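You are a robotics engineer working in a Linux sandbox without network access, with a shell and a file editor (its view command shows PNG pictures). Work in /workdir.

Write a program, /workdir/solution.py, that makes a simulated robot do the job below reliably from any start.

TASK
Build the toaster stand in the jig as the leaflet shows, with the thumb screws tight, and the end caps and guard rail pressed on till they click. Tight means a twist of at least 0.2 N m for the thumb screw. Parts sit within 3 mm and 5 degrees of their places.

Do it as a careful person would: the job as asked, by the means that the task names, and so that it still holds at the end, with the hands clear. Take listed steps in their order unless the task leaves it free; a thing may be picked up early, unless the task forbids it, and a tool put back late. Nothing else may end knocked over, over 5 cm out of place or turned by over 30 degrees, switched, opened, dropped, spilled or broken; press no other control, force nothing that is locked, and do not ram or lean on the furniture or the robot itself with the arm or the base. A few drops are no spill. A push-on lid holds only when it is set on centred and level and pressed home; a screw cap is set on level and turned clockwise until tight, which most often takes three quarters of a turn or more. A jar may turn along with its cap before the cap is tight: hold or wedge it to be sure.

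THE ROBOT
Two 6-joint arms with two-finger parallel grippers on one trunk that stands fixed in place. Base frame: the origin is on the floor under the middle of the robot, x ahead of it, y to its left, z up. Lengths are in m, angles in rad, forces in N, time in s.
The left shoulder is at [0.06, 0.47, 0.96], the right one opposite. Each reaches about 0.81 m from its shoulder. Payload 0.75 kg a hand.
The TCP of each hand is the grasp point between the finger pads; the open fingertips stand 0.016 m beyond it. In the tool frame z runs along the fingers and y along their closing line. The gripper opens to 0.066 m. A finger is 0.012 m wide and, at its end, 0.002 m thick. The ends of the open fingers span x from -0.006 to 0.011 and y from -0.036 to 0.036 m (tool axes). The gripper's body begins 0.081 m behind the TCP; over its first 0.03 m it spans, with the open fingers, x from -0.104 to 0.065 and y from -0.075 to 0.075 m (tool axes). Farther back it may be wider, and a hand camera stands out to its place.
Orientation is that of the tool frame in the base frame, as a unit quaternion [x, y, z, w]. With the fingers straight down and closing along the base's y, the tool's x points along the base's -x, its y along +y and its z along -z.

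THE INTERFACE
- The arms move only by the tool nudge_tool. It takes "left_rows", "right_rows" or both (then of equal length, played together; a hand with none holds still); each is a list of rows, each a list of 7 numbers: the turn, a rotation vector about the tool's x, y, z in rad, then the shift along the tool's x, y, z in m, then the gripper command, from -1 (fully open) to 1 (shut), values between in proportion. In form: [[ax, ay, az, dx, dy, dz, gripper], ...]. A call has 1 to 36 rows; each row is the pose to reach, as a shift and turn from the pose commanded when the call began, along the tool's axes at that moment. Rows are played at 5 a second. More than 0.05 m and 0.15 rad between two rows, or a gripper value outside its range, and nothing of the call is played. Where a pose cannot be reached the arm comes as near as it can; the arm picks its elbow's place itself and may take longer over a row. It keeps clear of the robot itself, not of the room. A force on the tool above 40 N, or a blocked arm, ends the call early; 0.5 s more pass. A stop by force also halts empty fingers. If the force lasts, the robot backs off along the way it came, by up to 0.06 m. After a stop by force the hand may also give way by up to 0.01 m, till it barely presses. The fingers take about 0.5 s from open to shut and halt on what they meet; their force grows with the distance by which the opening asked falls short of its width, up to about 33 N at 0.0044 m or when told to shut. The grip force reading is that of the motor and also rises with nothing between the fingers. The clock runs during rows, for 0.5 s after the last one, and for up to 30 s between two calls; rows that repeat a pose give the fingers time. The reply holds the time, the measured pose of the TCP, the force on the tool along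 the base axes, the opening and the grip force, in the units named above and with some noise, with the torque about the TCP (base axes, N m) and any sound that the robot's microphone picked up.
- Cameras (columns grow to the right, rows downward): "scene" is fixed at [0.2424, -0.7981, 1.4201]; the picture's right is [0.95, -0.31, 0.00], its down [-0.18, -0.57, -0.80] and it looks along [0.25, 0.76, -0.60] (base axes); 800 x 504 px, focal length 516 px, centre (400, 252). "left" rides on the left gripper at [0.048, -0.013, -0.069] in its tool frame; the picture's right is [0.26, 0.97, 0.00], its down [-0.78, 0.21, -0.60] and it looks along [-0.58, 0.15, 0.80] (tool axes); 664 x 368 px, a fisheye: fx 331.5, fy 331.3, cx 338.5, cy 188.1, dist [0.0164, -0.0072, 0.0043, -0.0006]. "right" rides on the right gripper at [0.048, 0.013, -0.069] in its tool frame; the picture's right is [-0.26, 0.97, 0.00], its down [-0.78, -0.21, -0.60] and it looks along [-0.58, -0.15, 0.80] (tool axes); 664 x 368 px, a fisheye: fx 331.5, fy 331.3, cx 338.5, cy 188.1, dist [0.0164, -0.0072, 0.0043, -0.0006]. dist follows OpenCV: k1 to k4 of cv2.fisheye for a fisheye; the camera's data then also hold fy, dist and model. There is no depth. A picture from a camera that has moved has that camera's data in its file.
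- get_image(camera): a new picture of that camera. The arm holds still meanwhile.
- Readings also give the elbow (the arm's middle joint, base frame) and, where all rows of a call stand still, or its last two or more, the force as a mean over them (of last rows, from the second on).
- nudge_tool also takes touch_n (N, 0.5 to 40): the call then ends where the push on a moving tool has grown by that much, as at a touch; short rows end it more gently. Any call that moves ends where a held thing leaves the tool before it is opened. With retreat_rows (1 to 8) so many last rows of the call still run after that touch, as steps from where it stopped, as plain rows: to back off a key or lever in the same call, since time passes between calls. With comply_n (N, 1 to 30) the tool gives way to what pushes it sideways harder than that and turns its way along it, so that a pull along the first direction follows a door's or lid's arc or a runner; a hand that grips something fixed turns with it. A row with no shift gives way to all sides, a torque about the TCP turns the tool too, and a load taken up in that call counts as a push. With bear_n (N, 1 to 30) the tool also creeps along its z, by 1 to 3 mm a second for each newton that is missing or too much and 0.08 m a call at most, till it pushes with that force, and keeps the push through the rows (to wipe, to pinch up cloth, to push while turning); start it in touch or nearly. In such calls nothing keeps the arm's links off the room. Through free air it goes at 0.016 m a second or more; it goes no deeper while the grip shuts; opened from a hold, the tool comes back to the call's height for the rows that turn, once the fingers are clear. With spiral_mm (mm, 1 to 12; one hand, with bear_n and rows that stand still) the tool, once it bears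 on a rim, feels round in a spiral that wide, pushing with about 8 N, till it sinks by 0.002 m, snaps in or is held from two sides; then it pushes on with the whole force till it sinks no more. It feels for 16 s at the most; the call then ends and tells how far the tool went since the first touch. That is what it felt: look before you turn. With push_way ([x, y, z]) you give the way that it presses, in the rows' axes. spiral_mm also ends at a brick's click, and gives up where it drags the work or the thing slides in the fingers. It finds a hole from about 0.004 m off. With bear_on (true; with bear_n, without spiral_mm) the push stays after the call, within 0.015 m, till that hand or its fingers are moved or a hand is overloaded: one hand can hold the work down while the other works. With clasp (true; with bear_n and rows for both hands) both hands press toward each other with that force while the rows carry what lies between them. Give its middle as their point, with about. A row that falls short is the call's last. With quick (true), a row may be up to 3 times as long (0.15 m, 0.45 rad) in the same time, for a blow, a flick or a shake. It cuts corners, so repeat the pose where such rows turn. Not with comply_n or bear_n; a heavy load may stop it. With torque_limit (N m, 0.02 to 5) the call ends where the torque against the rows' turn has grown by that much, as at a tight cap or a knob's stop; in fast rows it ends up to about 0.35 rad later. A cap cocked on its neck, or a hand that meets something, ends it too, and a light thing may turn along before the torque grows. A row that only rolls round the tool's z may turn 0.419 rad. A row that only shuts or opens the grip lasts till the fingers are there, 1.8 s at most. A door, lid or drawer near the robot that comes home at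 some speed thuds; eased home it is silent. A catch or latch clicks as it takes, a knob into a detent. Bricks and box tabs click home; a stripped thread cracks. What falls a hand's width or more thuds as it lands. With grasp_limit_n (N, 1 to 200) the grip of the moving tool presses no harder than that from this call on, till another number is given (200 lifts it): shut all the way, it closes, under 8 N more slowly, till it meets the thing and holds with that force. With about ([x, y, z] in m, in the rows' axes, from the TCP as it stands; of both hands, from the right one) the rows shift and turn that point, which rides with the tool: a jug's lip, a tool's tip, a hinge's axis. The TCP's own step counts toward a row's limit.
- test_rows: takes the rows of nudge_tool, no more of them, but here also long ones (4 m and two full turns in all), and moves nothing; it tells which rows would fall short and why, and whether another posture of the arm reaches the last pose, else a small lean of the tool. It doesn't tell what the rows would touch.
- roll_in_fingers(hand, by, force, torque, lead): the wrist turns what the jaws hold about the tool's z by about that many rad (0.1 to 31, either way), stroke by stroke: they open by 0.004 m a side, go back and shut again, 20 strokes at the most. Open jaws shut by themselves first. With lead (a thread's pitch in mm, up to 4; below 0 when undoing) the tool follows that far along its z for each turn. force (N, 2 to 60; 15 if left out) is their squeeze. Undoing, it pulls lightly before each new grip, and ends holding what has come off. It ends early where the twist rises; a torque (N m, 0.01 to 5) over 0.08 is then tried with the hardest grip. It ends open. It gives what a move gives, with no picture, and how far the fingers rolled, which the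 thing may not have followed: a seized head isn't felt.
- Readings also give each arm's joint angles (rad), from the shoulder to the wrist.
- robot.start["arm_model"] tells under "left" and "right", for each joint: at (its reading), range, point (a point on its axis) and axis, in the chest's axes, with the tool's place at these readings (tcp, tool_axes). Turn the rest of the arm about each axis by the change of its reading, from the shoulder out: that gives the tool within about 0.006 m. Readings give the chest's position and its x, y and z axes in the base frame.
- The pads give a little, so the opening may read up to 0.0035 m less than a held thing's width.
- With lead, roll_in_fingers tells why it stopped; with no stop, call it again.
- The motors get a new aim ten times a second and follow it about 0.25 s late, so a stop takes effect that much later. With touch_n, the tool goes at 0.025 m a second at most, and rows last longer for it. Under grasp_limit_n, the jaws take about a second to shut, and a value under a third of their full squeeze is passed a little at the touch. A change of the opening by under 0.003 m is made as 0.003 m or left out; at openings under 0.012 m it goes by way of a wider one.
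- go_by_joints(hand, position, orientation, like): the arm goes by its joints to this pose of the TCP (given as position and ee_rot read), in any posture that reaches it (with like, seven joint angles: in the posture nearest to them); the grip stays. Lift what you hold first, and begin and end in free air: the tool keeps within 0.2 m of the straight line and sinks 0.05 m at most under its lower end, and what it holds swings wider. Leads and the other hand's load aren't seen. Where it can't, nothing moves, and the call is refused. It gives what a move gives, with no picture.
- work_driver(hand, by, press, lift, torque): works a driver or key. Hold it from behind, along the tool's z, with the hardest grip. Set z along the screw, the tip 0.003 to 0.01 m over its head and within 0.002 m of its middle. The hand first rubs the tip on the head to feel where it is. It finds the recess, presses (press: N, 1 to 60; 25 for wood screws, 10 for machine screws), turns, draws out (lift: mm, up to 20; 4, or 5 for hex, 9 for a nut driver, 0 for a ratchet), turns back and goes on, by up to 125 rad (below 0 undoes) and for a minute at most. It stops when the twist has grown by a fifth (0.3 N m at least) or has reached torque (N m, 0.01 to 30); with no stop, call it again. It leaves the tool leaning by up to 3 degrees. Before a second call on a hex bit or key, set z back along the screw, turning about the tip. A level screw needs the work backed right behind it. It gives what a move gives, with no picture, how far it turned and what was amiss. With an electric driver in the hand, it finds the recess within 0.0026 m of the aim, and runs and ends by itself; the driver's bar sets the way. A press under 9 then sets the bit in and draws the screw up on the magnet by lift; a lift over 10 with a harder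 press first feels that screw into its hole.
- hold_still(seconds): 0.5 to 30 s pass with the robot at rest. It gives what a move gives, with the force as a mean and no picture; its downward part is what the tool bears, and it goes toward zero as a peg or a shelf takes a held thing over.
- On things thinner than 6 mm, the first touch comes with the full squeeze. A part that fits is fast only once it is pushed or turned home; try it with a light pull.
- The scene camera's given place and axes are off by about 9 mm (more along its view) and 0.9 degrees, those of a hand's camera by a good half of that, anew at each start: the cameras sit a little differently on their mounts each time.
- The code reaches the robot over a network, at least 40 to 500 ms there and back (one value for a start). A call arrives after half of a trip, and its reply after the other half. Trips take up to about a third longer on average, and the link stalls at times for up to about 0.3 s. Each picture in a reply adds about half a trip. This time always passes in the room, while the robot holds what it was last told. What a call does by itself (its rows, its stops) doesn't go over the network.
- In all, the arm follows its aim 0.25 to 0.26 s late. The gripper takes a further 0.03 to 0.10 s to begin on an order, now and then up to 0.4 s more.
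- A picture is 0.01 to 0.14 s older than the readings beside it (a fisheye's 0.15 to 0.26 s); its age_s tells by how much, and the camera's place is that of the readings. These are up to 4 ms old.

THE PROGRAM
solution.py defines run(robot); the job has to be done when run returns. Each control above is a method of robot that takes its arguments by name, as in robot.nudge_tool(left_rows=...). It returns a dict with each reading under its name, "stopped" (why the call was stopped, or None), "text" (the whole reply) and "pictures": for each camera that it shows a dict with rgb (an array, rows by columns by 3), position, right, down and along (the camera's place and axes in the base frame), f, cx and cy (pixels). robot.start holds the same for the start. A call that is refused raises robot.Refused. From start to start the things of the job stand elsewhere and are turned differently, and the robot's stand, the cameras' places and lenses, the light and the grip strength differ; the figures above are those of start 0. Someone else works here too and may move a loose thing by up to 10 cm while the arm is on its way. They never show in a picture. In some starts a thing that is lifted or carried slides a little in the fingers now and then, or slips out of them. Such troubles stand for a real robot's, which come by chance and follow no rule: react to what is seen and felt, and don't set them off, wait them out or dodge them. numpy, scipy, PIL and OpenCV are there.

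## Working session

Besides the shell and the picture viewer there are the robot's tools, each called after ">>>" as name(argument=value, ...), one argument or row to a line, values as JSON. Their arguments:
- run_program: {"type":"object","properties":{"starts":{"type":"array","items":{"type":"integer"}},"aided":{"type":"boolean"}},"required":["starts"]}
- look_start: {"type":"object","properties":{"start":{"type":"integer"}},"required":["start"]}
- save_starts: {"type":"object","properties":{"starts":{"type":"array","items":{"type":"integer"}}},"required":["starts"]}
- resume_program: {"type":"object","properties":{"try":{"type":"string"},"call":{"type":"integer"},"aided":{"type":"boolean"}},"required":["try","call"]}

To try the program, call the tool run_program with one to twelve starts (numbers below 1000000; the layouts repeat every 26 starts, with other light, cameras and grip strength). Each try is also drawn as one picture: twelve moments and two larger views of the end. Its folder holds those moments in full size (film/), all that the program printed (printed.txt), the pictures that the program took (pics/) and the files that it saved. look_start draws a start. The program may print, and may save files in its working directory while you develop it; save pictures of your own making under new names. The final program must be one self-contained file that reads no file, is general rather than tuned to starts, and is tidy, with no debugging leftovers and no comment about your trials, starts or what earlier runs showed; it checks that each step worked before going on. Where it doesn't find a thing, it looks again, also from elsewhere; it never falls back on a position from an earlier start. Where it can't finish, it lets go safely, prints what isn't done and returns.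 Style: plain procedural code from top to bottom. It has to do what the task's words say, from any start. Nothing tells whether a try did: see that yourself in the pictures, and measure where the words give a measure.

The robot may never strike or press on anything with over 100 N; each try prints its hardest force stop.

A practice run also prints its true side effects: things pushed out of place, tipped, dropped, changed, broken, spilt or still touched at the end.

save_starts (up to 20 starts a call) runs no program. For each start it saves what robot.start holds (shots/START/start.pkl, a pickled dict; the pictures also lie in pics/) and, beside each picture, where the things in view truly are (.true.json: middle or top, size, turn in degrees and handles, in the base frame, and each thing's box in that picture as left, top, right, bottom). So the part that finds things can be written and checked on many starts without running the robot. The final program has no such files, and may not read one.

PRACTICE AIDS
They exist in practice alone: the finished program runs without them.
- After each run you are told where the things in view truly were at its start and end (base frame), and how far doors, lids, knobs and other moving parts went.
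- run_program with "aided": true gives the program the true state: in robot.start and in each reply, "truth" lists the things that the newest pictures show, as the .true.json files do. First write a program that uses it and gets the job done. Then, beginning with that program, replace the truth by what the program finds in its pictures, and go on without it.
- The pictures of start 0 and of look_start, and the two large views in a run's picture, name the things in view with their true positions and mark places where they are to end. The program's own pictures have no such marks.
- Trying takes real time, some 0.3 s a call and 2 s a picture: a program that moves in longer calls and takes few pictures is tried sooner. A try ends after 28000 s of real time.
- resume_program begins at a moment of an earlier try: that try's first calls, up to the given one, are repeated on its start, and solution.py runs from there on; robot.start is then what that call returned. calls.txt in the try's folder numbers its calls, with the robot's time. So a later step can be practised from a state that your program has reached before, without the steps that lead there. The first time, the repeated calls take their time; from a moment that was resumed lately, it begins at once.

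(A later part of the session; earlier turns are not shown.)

```bash
cd /workdir && cat src/j_grasp.py src/k_seats.py
```

```text
# ---------------------------------------------------------------- choosing grips

MARGINS, LEAST_MARGIN = (0.009, 0.005), 0.0028
BACK_OFF = 0.04
PICK_LIFTS = {"frame": 0.04, "brace": 0.035, "shelf": 0.04, "screw": 0.035, "cap": 0.03, "rail": 0.04, "hook": 0.035}
GRIPS = {}


def pinches(centre, closing, approach, width, tilts, depths, cost=0.0):
    """Grips across a place of a thing (mm), leaning by each tilt about the closing line, either way round."""
    found = []
    for tilt, side, depth in itertools.product(tilts, SIDES, depths):
        R = axes_from(turn(closing * tilt * DEG) @ approach, side * closing)
        found.append((pose((centre - R @ (3, 0, depth)) * MM, R), width * MM, cost + 0.012 * max(depth - 6, 0) ** 2))
    return found


def pinches_of(kind):
    fan, half, ring = range(-90, 91, 10), range(-60, 61, 15), range(-180, 180, 10)
    if kind == "jig":
        return [pinches((-POST_X, y * FRAME_Y, z), axis, -Z, 28, fan, [6, 10]) for y in SIDES for z in (32, 39) for axis in (X, Y)]
    if kind == "frame":
        top = [pinches((x, 0, 162.5), Y, -Z, 15, fan, [3]) for x in range(-60, 61, 15)]
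        return top + [pinches((x, 0, 162.5), Z, y * Y, 15, half, [3], 0.5) for x in (-65, -22, 22, 65) for y in SIDES]
    if kind == "brace":
        flat = [pinches((x, 0, 0), Y, -Z, 15, np.arange(-60, 61, 7.5), [6, 10]) for x in range(-60, 61, 10)]
        corners = [pinches((x, 0, 0), turn(X * roll * DEG) @ Y, turn(X * roll * DEG) @ -Z, 21.1, range(-40, 41, 10), [4, 7],
                           0.8 + (x / 60) ** 2) for x in range(-80, 81, 20) for roll in (-50, -41, 41, 50)]
        return flat + corners + [pinches((x, 0, 5), Y, -Z, 15, [0], [13], 2.0) for x in (-20, 0, 20)]
    if kind == "shelf":
        tilts = (*range(-25, 26, 5), -60, -45, -35, 35, 45, 60)
        pocket = [pinches((-97.3, 0, z), X, -Z, 14.6, tilts, [9], 0.15 * (z - 13)) for z in (13, 14, 15)]
        return pocket + [pinches((-91, y, 9), Z, X, 18, half, [-8]) for y in (-38, -32, -25, 25, 32, 38)]
    if kind == "rail":
        return [pinches((x, 0, 61), turn(X * roll * DEG) @ Y, turn(X * roll * DEG) @ -Z, 6, half, [6, 14],
                        0.4 * (abs(roll) < 40) + (x / 80) ** 2) for x in range(-60, 61, 30) for roll in range(-90, 91, 15)]
    if kind == "screw":
        knob = [pinches((0, 0, 21), turn(Z * a * DEG) @ X, -Z, 25.2, ring, [6, 10]) for a in range(0, 180, 15)]
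        brim = [pinches((10.5 * np.cos(a), 10.5 * np.sin(a), 21), Z, -np.array([np.cos(a), np.sin(a), 0]), 12, [0], [14.5], 1.2)
                for a in np.arange(0, 360, 10) * DEG]
        return knob + brim + [pinches((0, 0, 7), axis, -Z, 14, ring, [10], 1.5) for axis in (X, Y)]
    if kind == "cap":
        sides = [pinches((0, 0, 10), axis, -Z, 21.8, ring, [8, 11]) for axis in (X, Y)]
        corners = [pinches((0, 0, z), turn(Z * a * DEG) @ X, -Z, 30.4, range(-85, 86, 5), [7, 11], 0.8 + 0.05 * (z + abs(a % 90 - 45)))
                   for a in (35, 45, 55, 125, 135, 145) for z in (10, 14)]
        return sides + corners + [pinches((0, 0, 9), Z, X, 18, range(0, 360, 15), [9], 1.0)]
    head = [pinches((-5, 0, z), axis, -Z, width, ring, [9, 11, 13], 0.15 * (z - 7)) for axis, width in ((X, 19.2), (Y, 13.8)) for z in (7, 9)]
    shank = [pinches((-11, 0, -25), turn(Z * a * DEG) @ X, -Z, 3, range(0, 360, 20), [13], 1.5) for a in range(0, 180, 30)]
    ends = [pinches((x, y, -1.75), Z, X, 29.5, ring, [12], 0.7 - 0.1 * x + 0.1 * abs(y)) for x in (0, -3) for y in (-2.5, 0, 2.5)]
    brink = [pinches((-5, 0, z), X, side * Y, 19.2, range(-40, 41, 10), [17.5], 0.5) for side in SIDES for z in (5, 8)]
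    return head + shank + ends + brink + [pinches((-17, 0, -38), Y, Z, 3, range(0, 360, 15), [9], 1.0)]


def grips_of(kind):
    """The poses of the tool on a thing, in the thing's axes, with their widths and how little each is liked."""
    if kind not in GRIPS:
        tools, widths, costs = map(np.array, zip(*itertools.chain(*pinches_of(kind))))
        clear = np.ones(len(tools), bool)
        for arm, back in itertools.product(world.arms.values(), (0, 0.012, 0.025)):
            balls = hand_at(arm, backed(tools, back), widths + 2 * MARGINS[-1])
            clear &= gap_to(balls.reshape(-1, 4), FORMS[kind], np.eye(4)).reshape(len(tools), -1).min(1) > 1.5 * MM
        GRIPS[kind] = Record(tools=tools[clear], widths=widths[clear], costs=costs[clear])
    return GRIPS[kind]


def backed(T, distance):
    return T @ pose((0, 0, -distance))


def raised(T, height):
    return pose(height * Z) @ T


def drawn_forth(T):
    """The shelf's pose when it has been drawn toward the robot and away from the frame beside it."""
    ahead = carry(inverse(things_of("jig")[0].pose), T[:3, 3])[0]
    return T @ pose((0.018, -np.clip(ahead + 0.121, 0.04, 0.06) * np.sign(T[0, 1]), 0))


def tipping(T):
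    """The shelf's poses as the side with the pockets is raised about the other, and then all of it."""
    starts = [T @ pose((-0.018 * min(1, k / 5), 0, 0)) for k in range(17)]
    poses = [turned(start, 4 * k * DEG * T[:3, 1], carry(start, (0.085, 0, 0))) for k, start in enumerate(starts)]
    return np.array(poses + [raised(poses[-1], 0.04)])


def hand_at(arm, tools, openings):
    """The balls of a hand for many poses, each with its own opening."""
    balls = placed_balls(tools, hand_balls(arm, 0))
    sides = np.repeat([0.5, -0.5, 0], [len(FINGER_BALLS), len(FINGER_BALLS), len(body_balls(1))])
    balls[..., :3] += sides[:, None] * (tools[:, :3, 1] * openings[:, None])[:, None]
    return balls


def reach_cost(arm, mass, *stages):
    """How hard it is for an arm to take a load through poses that lie near each other; infinite if it can't."""
    q = joints_for(arm, np.array(stages), true_shoulder(arm)) - arm.errors[OFFSETS]
    room = leeway(q).min(0)
    cost = 0.6 * ramp(room, 0.3, 0) ** 2 + 1.2 * ramp(q[0, ..., 2], 1.2, 0.42) ** 2 + 0.5 * ramp(q[0, ..., 4], 0.6, 0.15)
    usable = (room > 0.04 - 0.025 * world.boldness) & (np.ptp(q, axis=0).max(-1) < 1) & (q[0, ..., 2] > least_bend(mass))
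    return np.where(usable, cost + ramp(q[0, ..., 2] - least_bend(mass), 0.4, 0) ** 2, np.inf)


def way_cost(thing, a, b):
    """How long the way between joint angles is; on a very long one the shelf would be rolled over."""
    return (0.5 + 8 * thing.mass) * joint_span(a, b) + 20 * (thing.kind == "shelf") * ramp(np.abs(a - b).max(-1), 2.3, 3)


def room_cost(arm, tools, widths, lift, placed):
    """How tight it is for the hand to get to these poses and lift from them, and the margin to open the fingers by."""
    def gap(chosen, poses, openings):
        return np.concatenate([room_gap(hand_at(arm, poses[part], openings[part]), placed)
                               for part in np.array_split(chosen, len(chosen) // 300 + 1)]) + 0.8 * MM * world.boldness

    margins = np.array(MARGINS + (LEAST_MARGIN,) * (world.boldness > 0))
    gaps, free = np.full((len(margins), len(tools)), -1.0), np.arange(len(tools))
    for k in reversed(range(len(margins))):
        gaps[k, free] = gap(free, tools, widths + 2 * margins[k])
        free = free[gaps[k, free] > 0]
    free = np.nonzero(gaps[-1] > 0)[0]
    if len(free):
        links = chain(arm, joints_for(arm, tools[free], true_shoulder(arm)), true_shoulder(arm))
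        others = [room_gap(link_balls(links), placed) - 8 * MM]
        others += [gap(free, backed(tools, back), widths + 2 * margins[-1]) for back in (0.012, 0.025, BACK_OFF)]
        others += [gap(free, raised(tools, share * lift), widths) for share in (0, 0.5, 1)]
        gaps[:, free] = np.minimum(gaps[:, free], np.min(others, 0))
    costs = np.where(gaps > 0.3 * MM, 2.5 * ramp(gaps, 7 * MM, 0) ** 2 + 0.3 * ramp(gaps, 0.025, 0), np.inf)
    costs += np.array([0, 0.3, 1.8])[:len(margins), None]
    return costs.min(0), margins[costs.argmin(0)]


def costs_at(arm, thing, grips, poses, lift, chosen=None, load=None):
    """For each pose of a thing and each grip, how hard it is to take it or leave it there, and the fingers' margin."""
    poses = np.array(poses)[:, None]
    tools = poses @ grips.tools
    costs = reach_cost(arm, thing.mass if load is None else load, tools, raised(tools, lift), backed(tools, BACK_OFF))
    costs += weight_cost(thing, poses, grips.tools)
    if chosen is not None:
        costs[:, ~chosen] = np.inf
    margins, (i, k) = np.zeros(costs.shape), np.nonzero(costs < 9)
    if len(i):
        keys = np.round(np.column_stack([tools[i, k, :3].reshape(-1, 12), grips.widths[k]]) * 2000 + 0.123)
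        _, first, same = np.unique(keys, axis=0, return_index=True, return_inverse=True)
        yielding = [other for other in world.things if world.boldness > 1 and other.kind in SMALL and not other.done]
        room, margin = room_cost(arm, tools[i, k][first], grips.widths[k][first], lift, obstacles([thing, *yielding]))
        margins[i, k] = margin[same]
        costs[i, k] += room[same]
    return np.where(margins > 0, costs, np.inf), margins


def lies_loose(thing):
    """Whether it is a small thing that does not stand in a hole."""
    places = usual_places(thing.kind) if thing.kind in ("screw", "hook") else []
    return thing.kind in SMALL and not thing.lodged and all(apart_from(place(thing), T) > 4 * MM for T in places)


def costs_of_taking(arm, thing, grips):
    """For each grip, how hard it is to take a thing from where it rests, the fingers' margin and the joints after it."""
    T, lift = place(thing), 0.003 if thing.kind == "shelf" or lies_loose(thing) else PICK_LIFTS[thing.kind]
    (costs,), (margins,) = costs_at(arm, thing, grips, [T], lift, load=min(thing.mass, 0.2))
    if thing.kind == "brace" and not thing.lodged:
        costs[grips.widths > 16 * MM] = np.inf
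    if thing.kind == "shelf":
        tools, T = tipping(T)[:, None] @ grips.tools, tipping(T)[-1]
        costs += reach_cost(arm, 0.2, tools[:-1], tools[1:]).max(0) + reach_cost(arm, thing.mass, tools[-1]) - 1
        gaps = np.min([room_gap(hand_at(arm, each, grips.widths), obstacles([thing])) for each in tools[2::2]], 0)
        costs += np.where(grips.widths < 16 * MM, 9 * ramp(gaps, 0.008, 0), np.inf)
    return Record(costs=costs + grips.costs, margins=margins, q=readings_for(arm, T @ grips.tools))


def costs_of_leaving(arm, thing, grips, goals, lift, chosen=None):
    """For each grip, how hard it is to leave a thing at the easiest of some goals, that goal, the margin and the joints."""
    poses = np.array([goal.pose for goal in goals])
    costs, margins = costs_at(arm, thing, grips, poses, lift, chosen)
    costs += [[goal.cost] for goal in goals]
    if thing.kind == "shelf":
        costs[:, grips.widths < 16 * MM] = np.inf
    best = costs.argmin(0)
    return Record(costs=costs.min(0), goals=[goals[k] for k in best], margins=margins[best, np.arange(len(best))],
                  q=readings_for(arm, poses[best] @ grips.tools))


def grip_of(arm, grips, k, margin):
    return Record(arm=arm, tool=grips.tools[k], width=grips.widths[k], cost=grips.costs[k], margin=margin)


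def cheapest(plans):
    return min((plan for plan in plans if plan and np.isfinite(plan.cost)), key=lambda plan: plan.cost, default=None)


def drawing_plan(thing, poses, chosen=None):
    """The easiest grip by which to draw a thing through some poses without lifting it, or None."""
    grips, plans = grips_of(thing.kind), []
    for arm in world.arms.values():
        costs, margins = costs_at(arm, thing, grips, poses, 0.006, chosen, load=0.2)
        total = costs.sum(0) + grips.costs
        grip = grip_of(arm, grips, total.argmin(), margins[:, total.argmin()].min())
        plans.append(Record(way="draw", cost=total.min(), first=grip, last=grip, to=Record(pose=poses[-1])))
    return cheapest(plans)


def raking_plan(thing):
    """The easiest way to drag a thing out of a nook under the tips of the shut fingers, or None."""
    T, placed, plans = place(thing), obstacles([thing]), []
    middle = carry(T, (-0.005, 0, 0.0065)) if thing.kind == "hook" else middle_of(thing.form, T)
    top, balls = np.append(middle[:2], carry(T, thing.form.corners)[:, 2].max()), placed_balls(raised(T, 2 * MM), thing.form.balls)
    shifts = 0.03 * spin(np.arange(24) * np.pi / 12, 2)[:, :, 0]
    moving = balls + np.pad(shifts, ((0, 0), (0, 1)))[:, None, None] * np.linspace(0.25, 1, 4)[:, None, None]
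    probes = np.pad((top + shifts)[:, None] + np.outer((0.005, 0.02, 0.035, 0.05), Z), ((0, 0), (0, 0), (0, 1)))
    merits = gaps_to(probes.reshape(-1, 4), placed).reshape(len(shifts), -1).mean(1) + 2 * np.minimum(room_gap(moving, placed), 0).sum(1)
    shift = shifts[np.argmax(merits - np.maximum(place(things_of("jig")[0])[0, 3] - 0.25 - (top + shifts)[:, 0], 0))]
    tools = [pose(top, turn(a * DEG * Z) @ turn(tilt * DEG * axis) @ turn(np.pi * Y)) @ pose((-0.004, 0, -0.016))
             for a in range(0, 360, 15) for tilt in range(-50, 51, 10) for axis in (X, Y)]
    for arm in world.arms.values():
        touching = np.array(tools)
        tips = hand_at(arm, touching, np.zeros(len(tools)))
        touching[:, :3, 3] += top - tips[np.arange(len(tools)), (tips[..., 2] - tips[..., 3]).argmin(1), :3] + MM * Z
        ends = pose(shift) @ touching
        costs = reach_cost(arm, 0, touching, ends, backed(touching, BACK_OFF)) + RANDOM.random(len(tools)) + touching[:, 2, 2]
        for poses in (touching, ends):
            costs += room_cost(arm, poses, np.full(len(tools), -2 * LEAST_MARGIN), 0.005, placed)[0]
        grip = Record(arm=arm, tool=inverse(T) @ touching[costs.argmin()], margin=0)
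        plans.append(Record(way="rake", cost=20 + costs.min(), first=grip, last=grip, to=Record(pose=shifted(T, shift))))
    return cheapest(plans)


def some_of(costs, count):
    """A mixed choice of the cheaper grips, as a mask."""
    chosen = np.zeros(len(costs), bool)
    chosen[np.argsort(costs - RANDOM.gumbel(size=len(costs)))[:count]] = True
    return chosen & np.isfinite(costs)


def hands_apart(giver, taker, grips, a, b):
    """For pairs of grips on one thing, how near the two hands come to each other."""
    sets = []
    for arm, chosen in ((giver, a), (taker, b)):
        openings = grips.widths[chosen] + 2 * MARGINS[-1]
        balls = hand_at(arm, grips.tools[chosen], openings - MARGINS[-1])[:, ::2]
        sets.append((balls, hand_at(arm, backed(grips.tools[chosen], 0.015), openings)[:, 1::2]))
    ours, theirs = (np.concatenate(pair, 1).astype(np.float32) for pair in sets)
    flat = theirs.reshape(-1, 4)
    return np.array([((cdist(flat[:, :3], balls[:, :3]) - balls[:, 3]).min(1) - flat[:, 3]).reshape(len(b), -1).min(1)
                     for balls in ours])


def hand_over_plan(thing, grips, giver, start, end):
    """The cheapest way to pass a thing to the other hand: its cost, both grips' numbers and the pose in the air."""
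    taker = other_arm(giver)
    a, b = (np.nonzero(some_of(each.costs, 45 if thing.mass < HEAVY else 14))[0] for each in (start, end))
    if not len(a) or not len(b):
        return np.inf, None, None, None
    gaps = hands_apart(giver, taker, grips, a, b)
    pairs = start.costs[a, None] + end.costs[b] + np.where(gaps > 3 * MM, 2 * ramp(gaps, 0.025, 0) ** 2, np.inf)
    count = min(5000, 1200000 // pairs.size, 60000 // len(a))
    poses = np.tile(np.eye(4), (count, 1, 1, 1))
    if thing.kind == "shelf":
        yaws, leans, rolls = RANDOM.uniform((25, 60, -10), (120, 90, 10), (count, 3)).T * DEG
        poses[:, 0, :3, :3] = spin(-giver.sign * yaws, 2) @ spin(leans, 1) @ spin(rolls, 2)
        poses[:, 0, :3, 3] = RANDOM.uniform((0.24, -0.08, 0.98), (0.38, 0.08, 1.2), (count, 3))
    else:
        leans = Rotation.from_rotvec(RANDOM.normal(size=(count, 3)) * (1, 1, 0) * (0.8 if thing.mass < 0.08 else 0.1))
        poses[:, 0, :3, :3] = spin(RANDOM.uniform(-np.pi, np.pi, count), 2) @ leans.as_matrix()
        poses[:, 0, :3, 3] = RANDOM.uniform((0.3, -0.15, 0.9), (0.52, 0.15, 1.15), (count, 3))
    poses[:, 0, :3, 3] -= poses[:, 0, :3, :3] @ grips.tools[a, :3, 3].mean(0)
    poses = poses[room_gap(placed_balls(poses[:, 0], thing.form.balls), obstacles([thing])) > 0.03]
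    ours, theirs = (reach_cost(arm, min(thing.mass, 0.42), poses @ tools, backed(poses @ tools, BACK_OFF))
                    + care * weight_cost(thing, poses, tools) + way_cost(thing, readings_for(arm, poses @ tools), q)
                    for arm, tools, q, care in ((giver, grips.tools[a], start.q[a], 3 + 30 * (thing.kind == "shelf")),
                                                (taker, grips.tools[b], end.q[b], 3)))
    total = pairs + ours[:, :, None] + theirs[:, None] + 2 * poses[:, :, 2, 3, None] - 2
    for h, i, k in zip(*np.unravel_index(np.argsort(total, None)[:300:3], total.shape)):
        if np.isfinite(total[h, i, k]):
            balls = [arm_balls(arm, true_links(arm, readings_for(arm, poses[h, 0] @ grips.tools[n])), 0.03)
                     for arm, n in ((giver, a[i]), (taker, b[k]))]
            forearms = min(ball_gap(balls[0][-6:], balls[1]), ball_gap(balls[1][-6:], balls[0]))
            if min(forearms, room_gap(np.vstack(balls), obstacles([thing]))) > 0.025:
                return total[h, i, k], a[i], b[k], poses[h, 0]
    return np.inf, None, None, None


def floor_spots():
    """Points on the small tray's floor and on the mounted shelf, where a small thing can be laid."""
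    grids = {"small tray": ((8, 24, 40), range(-145, 146, 29), [8.4]), "shelf": ((-55, -25, 5), range(-96, 97, 32), [4])}
    floors = things_of("small tray") + mounted("shelf")
    return [spot for floor in floors for spot in carry(place(floor), np.multiply(list(itertools.product(*grids[floor.kind])), MM))]


def laid_at(thing, spots, turns):
    """Poses of a thing, turned so, with its middle over these spots and its lowest point on them; and the room round it."""
    corners = thing.form.corners @ np.swapaxes(turns, 1, 2)
    poses = np.tile(np.eye(4), (len(spots), 1, 1))
    poses[:, :3, :3], poses[:, :3, 3] = turns, spots - (corners.min(1) + np.ptp(corners, axis=1) * (0.5, 0.5, 0))
    return poses, room_gap(placed_balls(raised(poses, 0.012), thing.form.balls), obstacles([thing])), \
        room_gap(placed_balls(raised(poses, 0.004), thing.form.balls), obstacles([thing]))


def stations_for(thing):
    """Free poses in which a brace can be laid on its tray, or a small thing on a floor, to be taken anew."""
    others = [(other.form, place(other)) for other in world.things if other.kind == thing.kind and not in_hand(other)]
    rests = {"cap": [np.eye(3), turn(np.pi / 2 * X), turn(-np.pi / 2 * X), turn(np.pi / 2 * Y), turn(-np.pi / 2 * Y)],
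             "hook": RESTS["hook"][1:], "screw": [turn(69 * DEG * axis) for axis in (X, Y, -X, -Y)]}.get(thing.kind)
    poses, spots = [], np.array(floor_spots())
    if thing.kind == "brace" and not thing.lodged:
        poses = [T @ pose(R=turn(yaw * Z)) for T in usual_places("brace") for yaw in (0, np.pi)]
    elif rests and len(spots):
        turns = spin(RANDOM.uniform(0, 2 * np.pi, 700), 2) @ np.array(rests)[RANDOM.integers(len(rests), size=700)]
        poses, above, beside = laid_at(thing, spots[RANDOM.integers(len(spots), size=700)], turns)
        poses = poses[(above > 9 * MM) & (beside > 2 * MM)][:130]
    return [Record(pose=T, seat=None, cost=2.0 * thing.moves + 3 * (thing.kind == "hook" and T[2, 2] < -0.9)) for T in poses
            if not others or room_gap(placed_balls(T, thing.form.balls), others) > 8 * MM]


def stops_on_the_way(thing, grips, stops, ends):
    """Those of some resting places from which a thing goes most easily to its goal, with the cost of that."""
    poses = [stop.pose for stop in stops]
    onward = np.min([(costs_at(arm, thing, grips, poses, 0.03, some_of(ends[arm.name].costs, 25))[0] + ends[arm.name].costs).min(1)
                     for arm in world.arms.values()], 0)
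    return [Record(**{**vars(stops[k]), "pose": raised(stops[k].pose, drop), "cost": stops[k].cost + onward[k] + 250 * drop})
            for k in np.argsort(onward)[:40] if np.isfinite(onward[k])
            for drop in ((0, 0.003, 0.007) if in_hand(thing) and not stops[k].seat else (0,))]


def plan_move(thing, goals, lodgings, shunned):
    """The next leg of the easiest way of a thing to one of its goals, or None: two grips and what lies between."""
    grips, arms, holder = grips_of(thing.kind), list(world.arms.values()), in_hand(thing)
    if holder:
        grips = joined(Record(tools=inverse(thing.pose)[None], widths=[holder.width], costs=[holder.grip_cost]), grips)
    starts, ends, plans = {}, {}, []
    for arm in arms:
        if holder:
            costs = np.where((np.arange(len(grips.costs)) == 0) & (arm is holder), grips.costs, np.inf)
            starts[arm.name] = Record(costs=costs, margins=np.full(len(costs), MARGINS[-1]), q=np.tile(arm.q, (len(costs), 1)))
        else:
            starts[arm.name] = costs_of_taking(arm, thing, grips)
        ends[arm.name] = costs_of_leaving(arm, thing, grips, goals, DEPTHS[thing.kind] + 0.012)
        ends[arm.name].costs += 2 * grips.costs
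        for grip in shunned:
            if grip.arm is arm and arm is not holder:
                (ends if holder else starts)[arm.name].costs += 2 * ramp(abs(grips.tools - grip.tool).max((1, 2)), 0.6, 0)
    if not any(np.isfinite(end.costs).any() for end in ends.values()):
        return None
    if not any(np.isfinite(start.costs).any() for start in starts.values()):
        return raking_plan(thing) if world.boldness and thing.raked < 3 and thing.kind in (*SMALL, "brace") else None

    def carrying(way, arm, end, more):
        start = starts[arm.name]
        total = start.costs + end.costs + way_cost(thing, start.q, end.q) + more
        k = total.argmin()
        way = way or ("lodge" if end.goals[k].seat else "put down")
        return Record(way=way, cost=total[k], first=grip_of(arm, grips, k, start.margins[k]),
                      last=grip_of(arm, grips, k, end.margins[k]), to=end.goals[k])

    def handing(arm, end):
        cost, a, b, T = hand_over_plan(thing, grips, arm, starts[arm.name], end)
        if T is not None:
            return Record(way="hand over", cost=cost + (3 if thing.kind in SMALL else 1.5), to=Record(pose=T),
                          first=grip_of(arm, grips, a, starts[arm.name].margins[a]), last=grip_of(other_arm(arm), grips, b, end.margins[b]))

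    def good_enough():
        return cheapest(plans) and cheapest(plans).cost < 3 + 2 * bool(holder)

    plans += [carrying("direct", arm, ends[arm.name], -grips.costs) for arm in arms]
    if not good_enough():
        plans += [handing(arm, ends[other_arm(arm).name]) for arm in arms]
    stops = [] if good_enough() else stations_for(thing) + lodgings
    stops = stops and stops_on_the_way(thing, grips, stops, ends)
    if stops:
        plans += [carrying(None, arm, costs_of_leaving(arm, thing, grips, stops, 0.03, some_of(starts[arm.name].costs, 40)), 0)
                  for arm in arms]
    if stops and not cheapest(plans):
        chosen = some_of(grips.costs, 250)
        plans += [handing(arm, costs_of_leaving(other_arm(arm), thing, grips, stops[:20], 0.03, chosen)) for arm in arms]
    if world.boldness and not holder and thing.kind in SMALL:
        anyhow = {name: Record(**vars(start), goals=goals[:1] * len(grips.costs)) for name, start in starts.items()}
        plans += [carrying("set aside", arm, anyhow[arm.name], 15) for arm in arms]
    return cheapest(plans)


# ---------------------------------------------------------------- where the parts belong

# For each kind: how deep it sinks from first touch to its seat, and the points of it that have to find their holes.
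DEPTHS = {"frame": 0.036, "brace": 0.018, "shelf": 0.012, "screw": 0.012, "cap": 0.01, "rail": 0.013, "hook": 0.0165}
TIPS = {"frame": [(x * POST_X, 0, 0) for x in SIDES], "brace": [(x * 120, 0, -7.5) for x in SIDES],
        "shelf": [(0, y * FRAME_Y, 0) for y in SIDES], "screw": [(0, 0, -12)], "cap": oblong(0, 0, 8, 8, 0),
        "rail": [(x * BUSH_Y, 0, 0) for x in SIDES], "hook": oblong(0, 0, 2.7, 5.1, -16.5)}
HOOK_POINTS = np.array([(-14, 0, 7), (-13, 0, -12), (-21, 0, -42), (-31, 0, -25)]) * MM
RESTING = {"screw": 0.006, "cap": 0.001, "rail": 0.001}
TURNS = {"brace": 2, "rail": 2, "cap": 4, "screw": 24}


def tips_of(kind):
    return np.multiply(TIPS[kind], MM)


def ends_of(kind, T):
    """For each tip of a long part at a pose, some points from there upward."""
    return [tip + np.outer((0.003, 0.015, 0.03), Z) for tip in carry(T, tips_of(kind))]


def seat(kind, name, base, at, yaw=0):
    """A place for a part on a base thing, in mm and degrees."""
    return Record(kind=kind, name=name, base=base, pose=pose(np.multiply(at, MM), turn(yaw * DEG * Z)), thing=None, pins=None,
                  turns=0, fast=False, turned=0.0, rest=RESTING.get(kind, 0.0) * ("tray" not in base.kind))


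def mounted(kind):
    return [each.thing for each in world.seats if each.kind == kind and each.thing]


def seats_for(kind):
    """The places of one step of the leaflet, the farthest from the robot first."""
    jig, names = things_of("jig")[0], {-1: "right", 1: "left"}
    if kind == "frame":
        return [seat(kind, f"{names[y]} side frame", jig, (0, y * FRAME_Y, 12), 90 + 90 * y) for y in (1, -1)]
    frames = sorted(mounted("frame"), key=lambda frame: place(frame)[1, 3])
    if kind == "brace":
        seats = [seat(kind, f"{name} cross brace", jig, (x, 0, 68.5), 90) for name, x in zip(("back", "middle", "front"), BRACE_X)]
        for each, x in zip(seats, BRACE_X):
            each.pins = [(frames[0], (x, 20, 56.5)), (frames[1], (-x, 20, 56.5))]
        return seats
    if kind == "shelf":
        seats = [seat(kind, "shelf", jig, (0, 0, 182))]
        seats[0].pins = [(frame, (0, 0, 170)) for frame in frames]
        return seats
    corners = [(x, y, f"{row} {names[y]}") for x, row in ((1, "back"), (-1, "front")) for y in SIDES]
    if kind == "cap":
        return [seat(kind, name + " end cap", frames[y > 0], (-y * x * POST_X, 0, 195)) for x, y, name in corners]
    shelf = mounted("shelf")[0]
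    if kind == "screw":
        return [seat(kind, name + " thumb screw", shelf, (x * SCREW_X, y * FRAME_Y, 4)) for x, y, name in corners]
    if kind == "rail":
        return [seat(kind, "guard rail", shelf, (BUSH_X, 0, 4), 90)]
    return [seat(kind, f"hook {k + 3}", shelf, (POCKET_X, k * POCKET_PITCH, 18)) for k in range(-2, 3)]


def goal_of(seat, turns=0):
    """The pose of a part in its seat; a part that spans the frames goes by where their pins truly are."""
    T = place(seat.base) @ seat.pose
    if seat.pins:
        a, b = (carry(place(frame), np.multiply(point, MM)) for frame, point in seat.pins)
        T = turned(pose((a + b) / 2, T[:3, :3]), np.cross(place(seat.base)[:3, 1], unit(b - a)))
    return T @ pose(R=turn(2 * np.pi * turns / TURNS.get(seat.kind, 1) * Z))


def ways_into(seats, cost=0.0):
    return [Record(pose=goal_of(seat, turns), seat=seat, turns=turns, cost=cost)
            for seat in seats for turns in range(TURNS.get(seat.kind, 1))]


def lodgings_for(thing, seats):
    """Other free places in which a part can be left standing, to be taken anew."""
    kind = thing.kind
    if thing.lodged or kind not in ("brace", *SMALL):
        return []
    places = [each for each in world.seats if each.kind == kind and not any(each is wanted for wanted in seats)]
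    if kind in ("screw", "hook"):
        places += [seat(kind, "place in the tray", tray, at) for tray in things_of("small tray") for at in TRAY_PLACES[kind][2]]
    others = [(other.form, place(other)) for other in world.things if other.kind in (kind, *SMALL) and other is not thing]
    return ways_into([each for each in places if gaps_to(placed_balls(goal_of(each), thing.form.balls), others).min() > 5 * MM], 0.5)


def plan_for(thing, seats, shunned=()):
    if thing.kind == "screw" and not in_hand(thing):
        thing.pose = thing.pose @ pose(R=turn(np.arctan2(-place(thing)[2, 0], place(thing)[2, 1]) * Z))
    plan = plan_move(thing, ways_into(seats), lodgings_for(thing, seats), shunned)
    if not plan and thing.kind == "shelf" and world.boldness > 1 and not in_hand(thing):
        return drawing_plan(thing, [place(thing), drawn_forth(place(thing))])
    return plan
```

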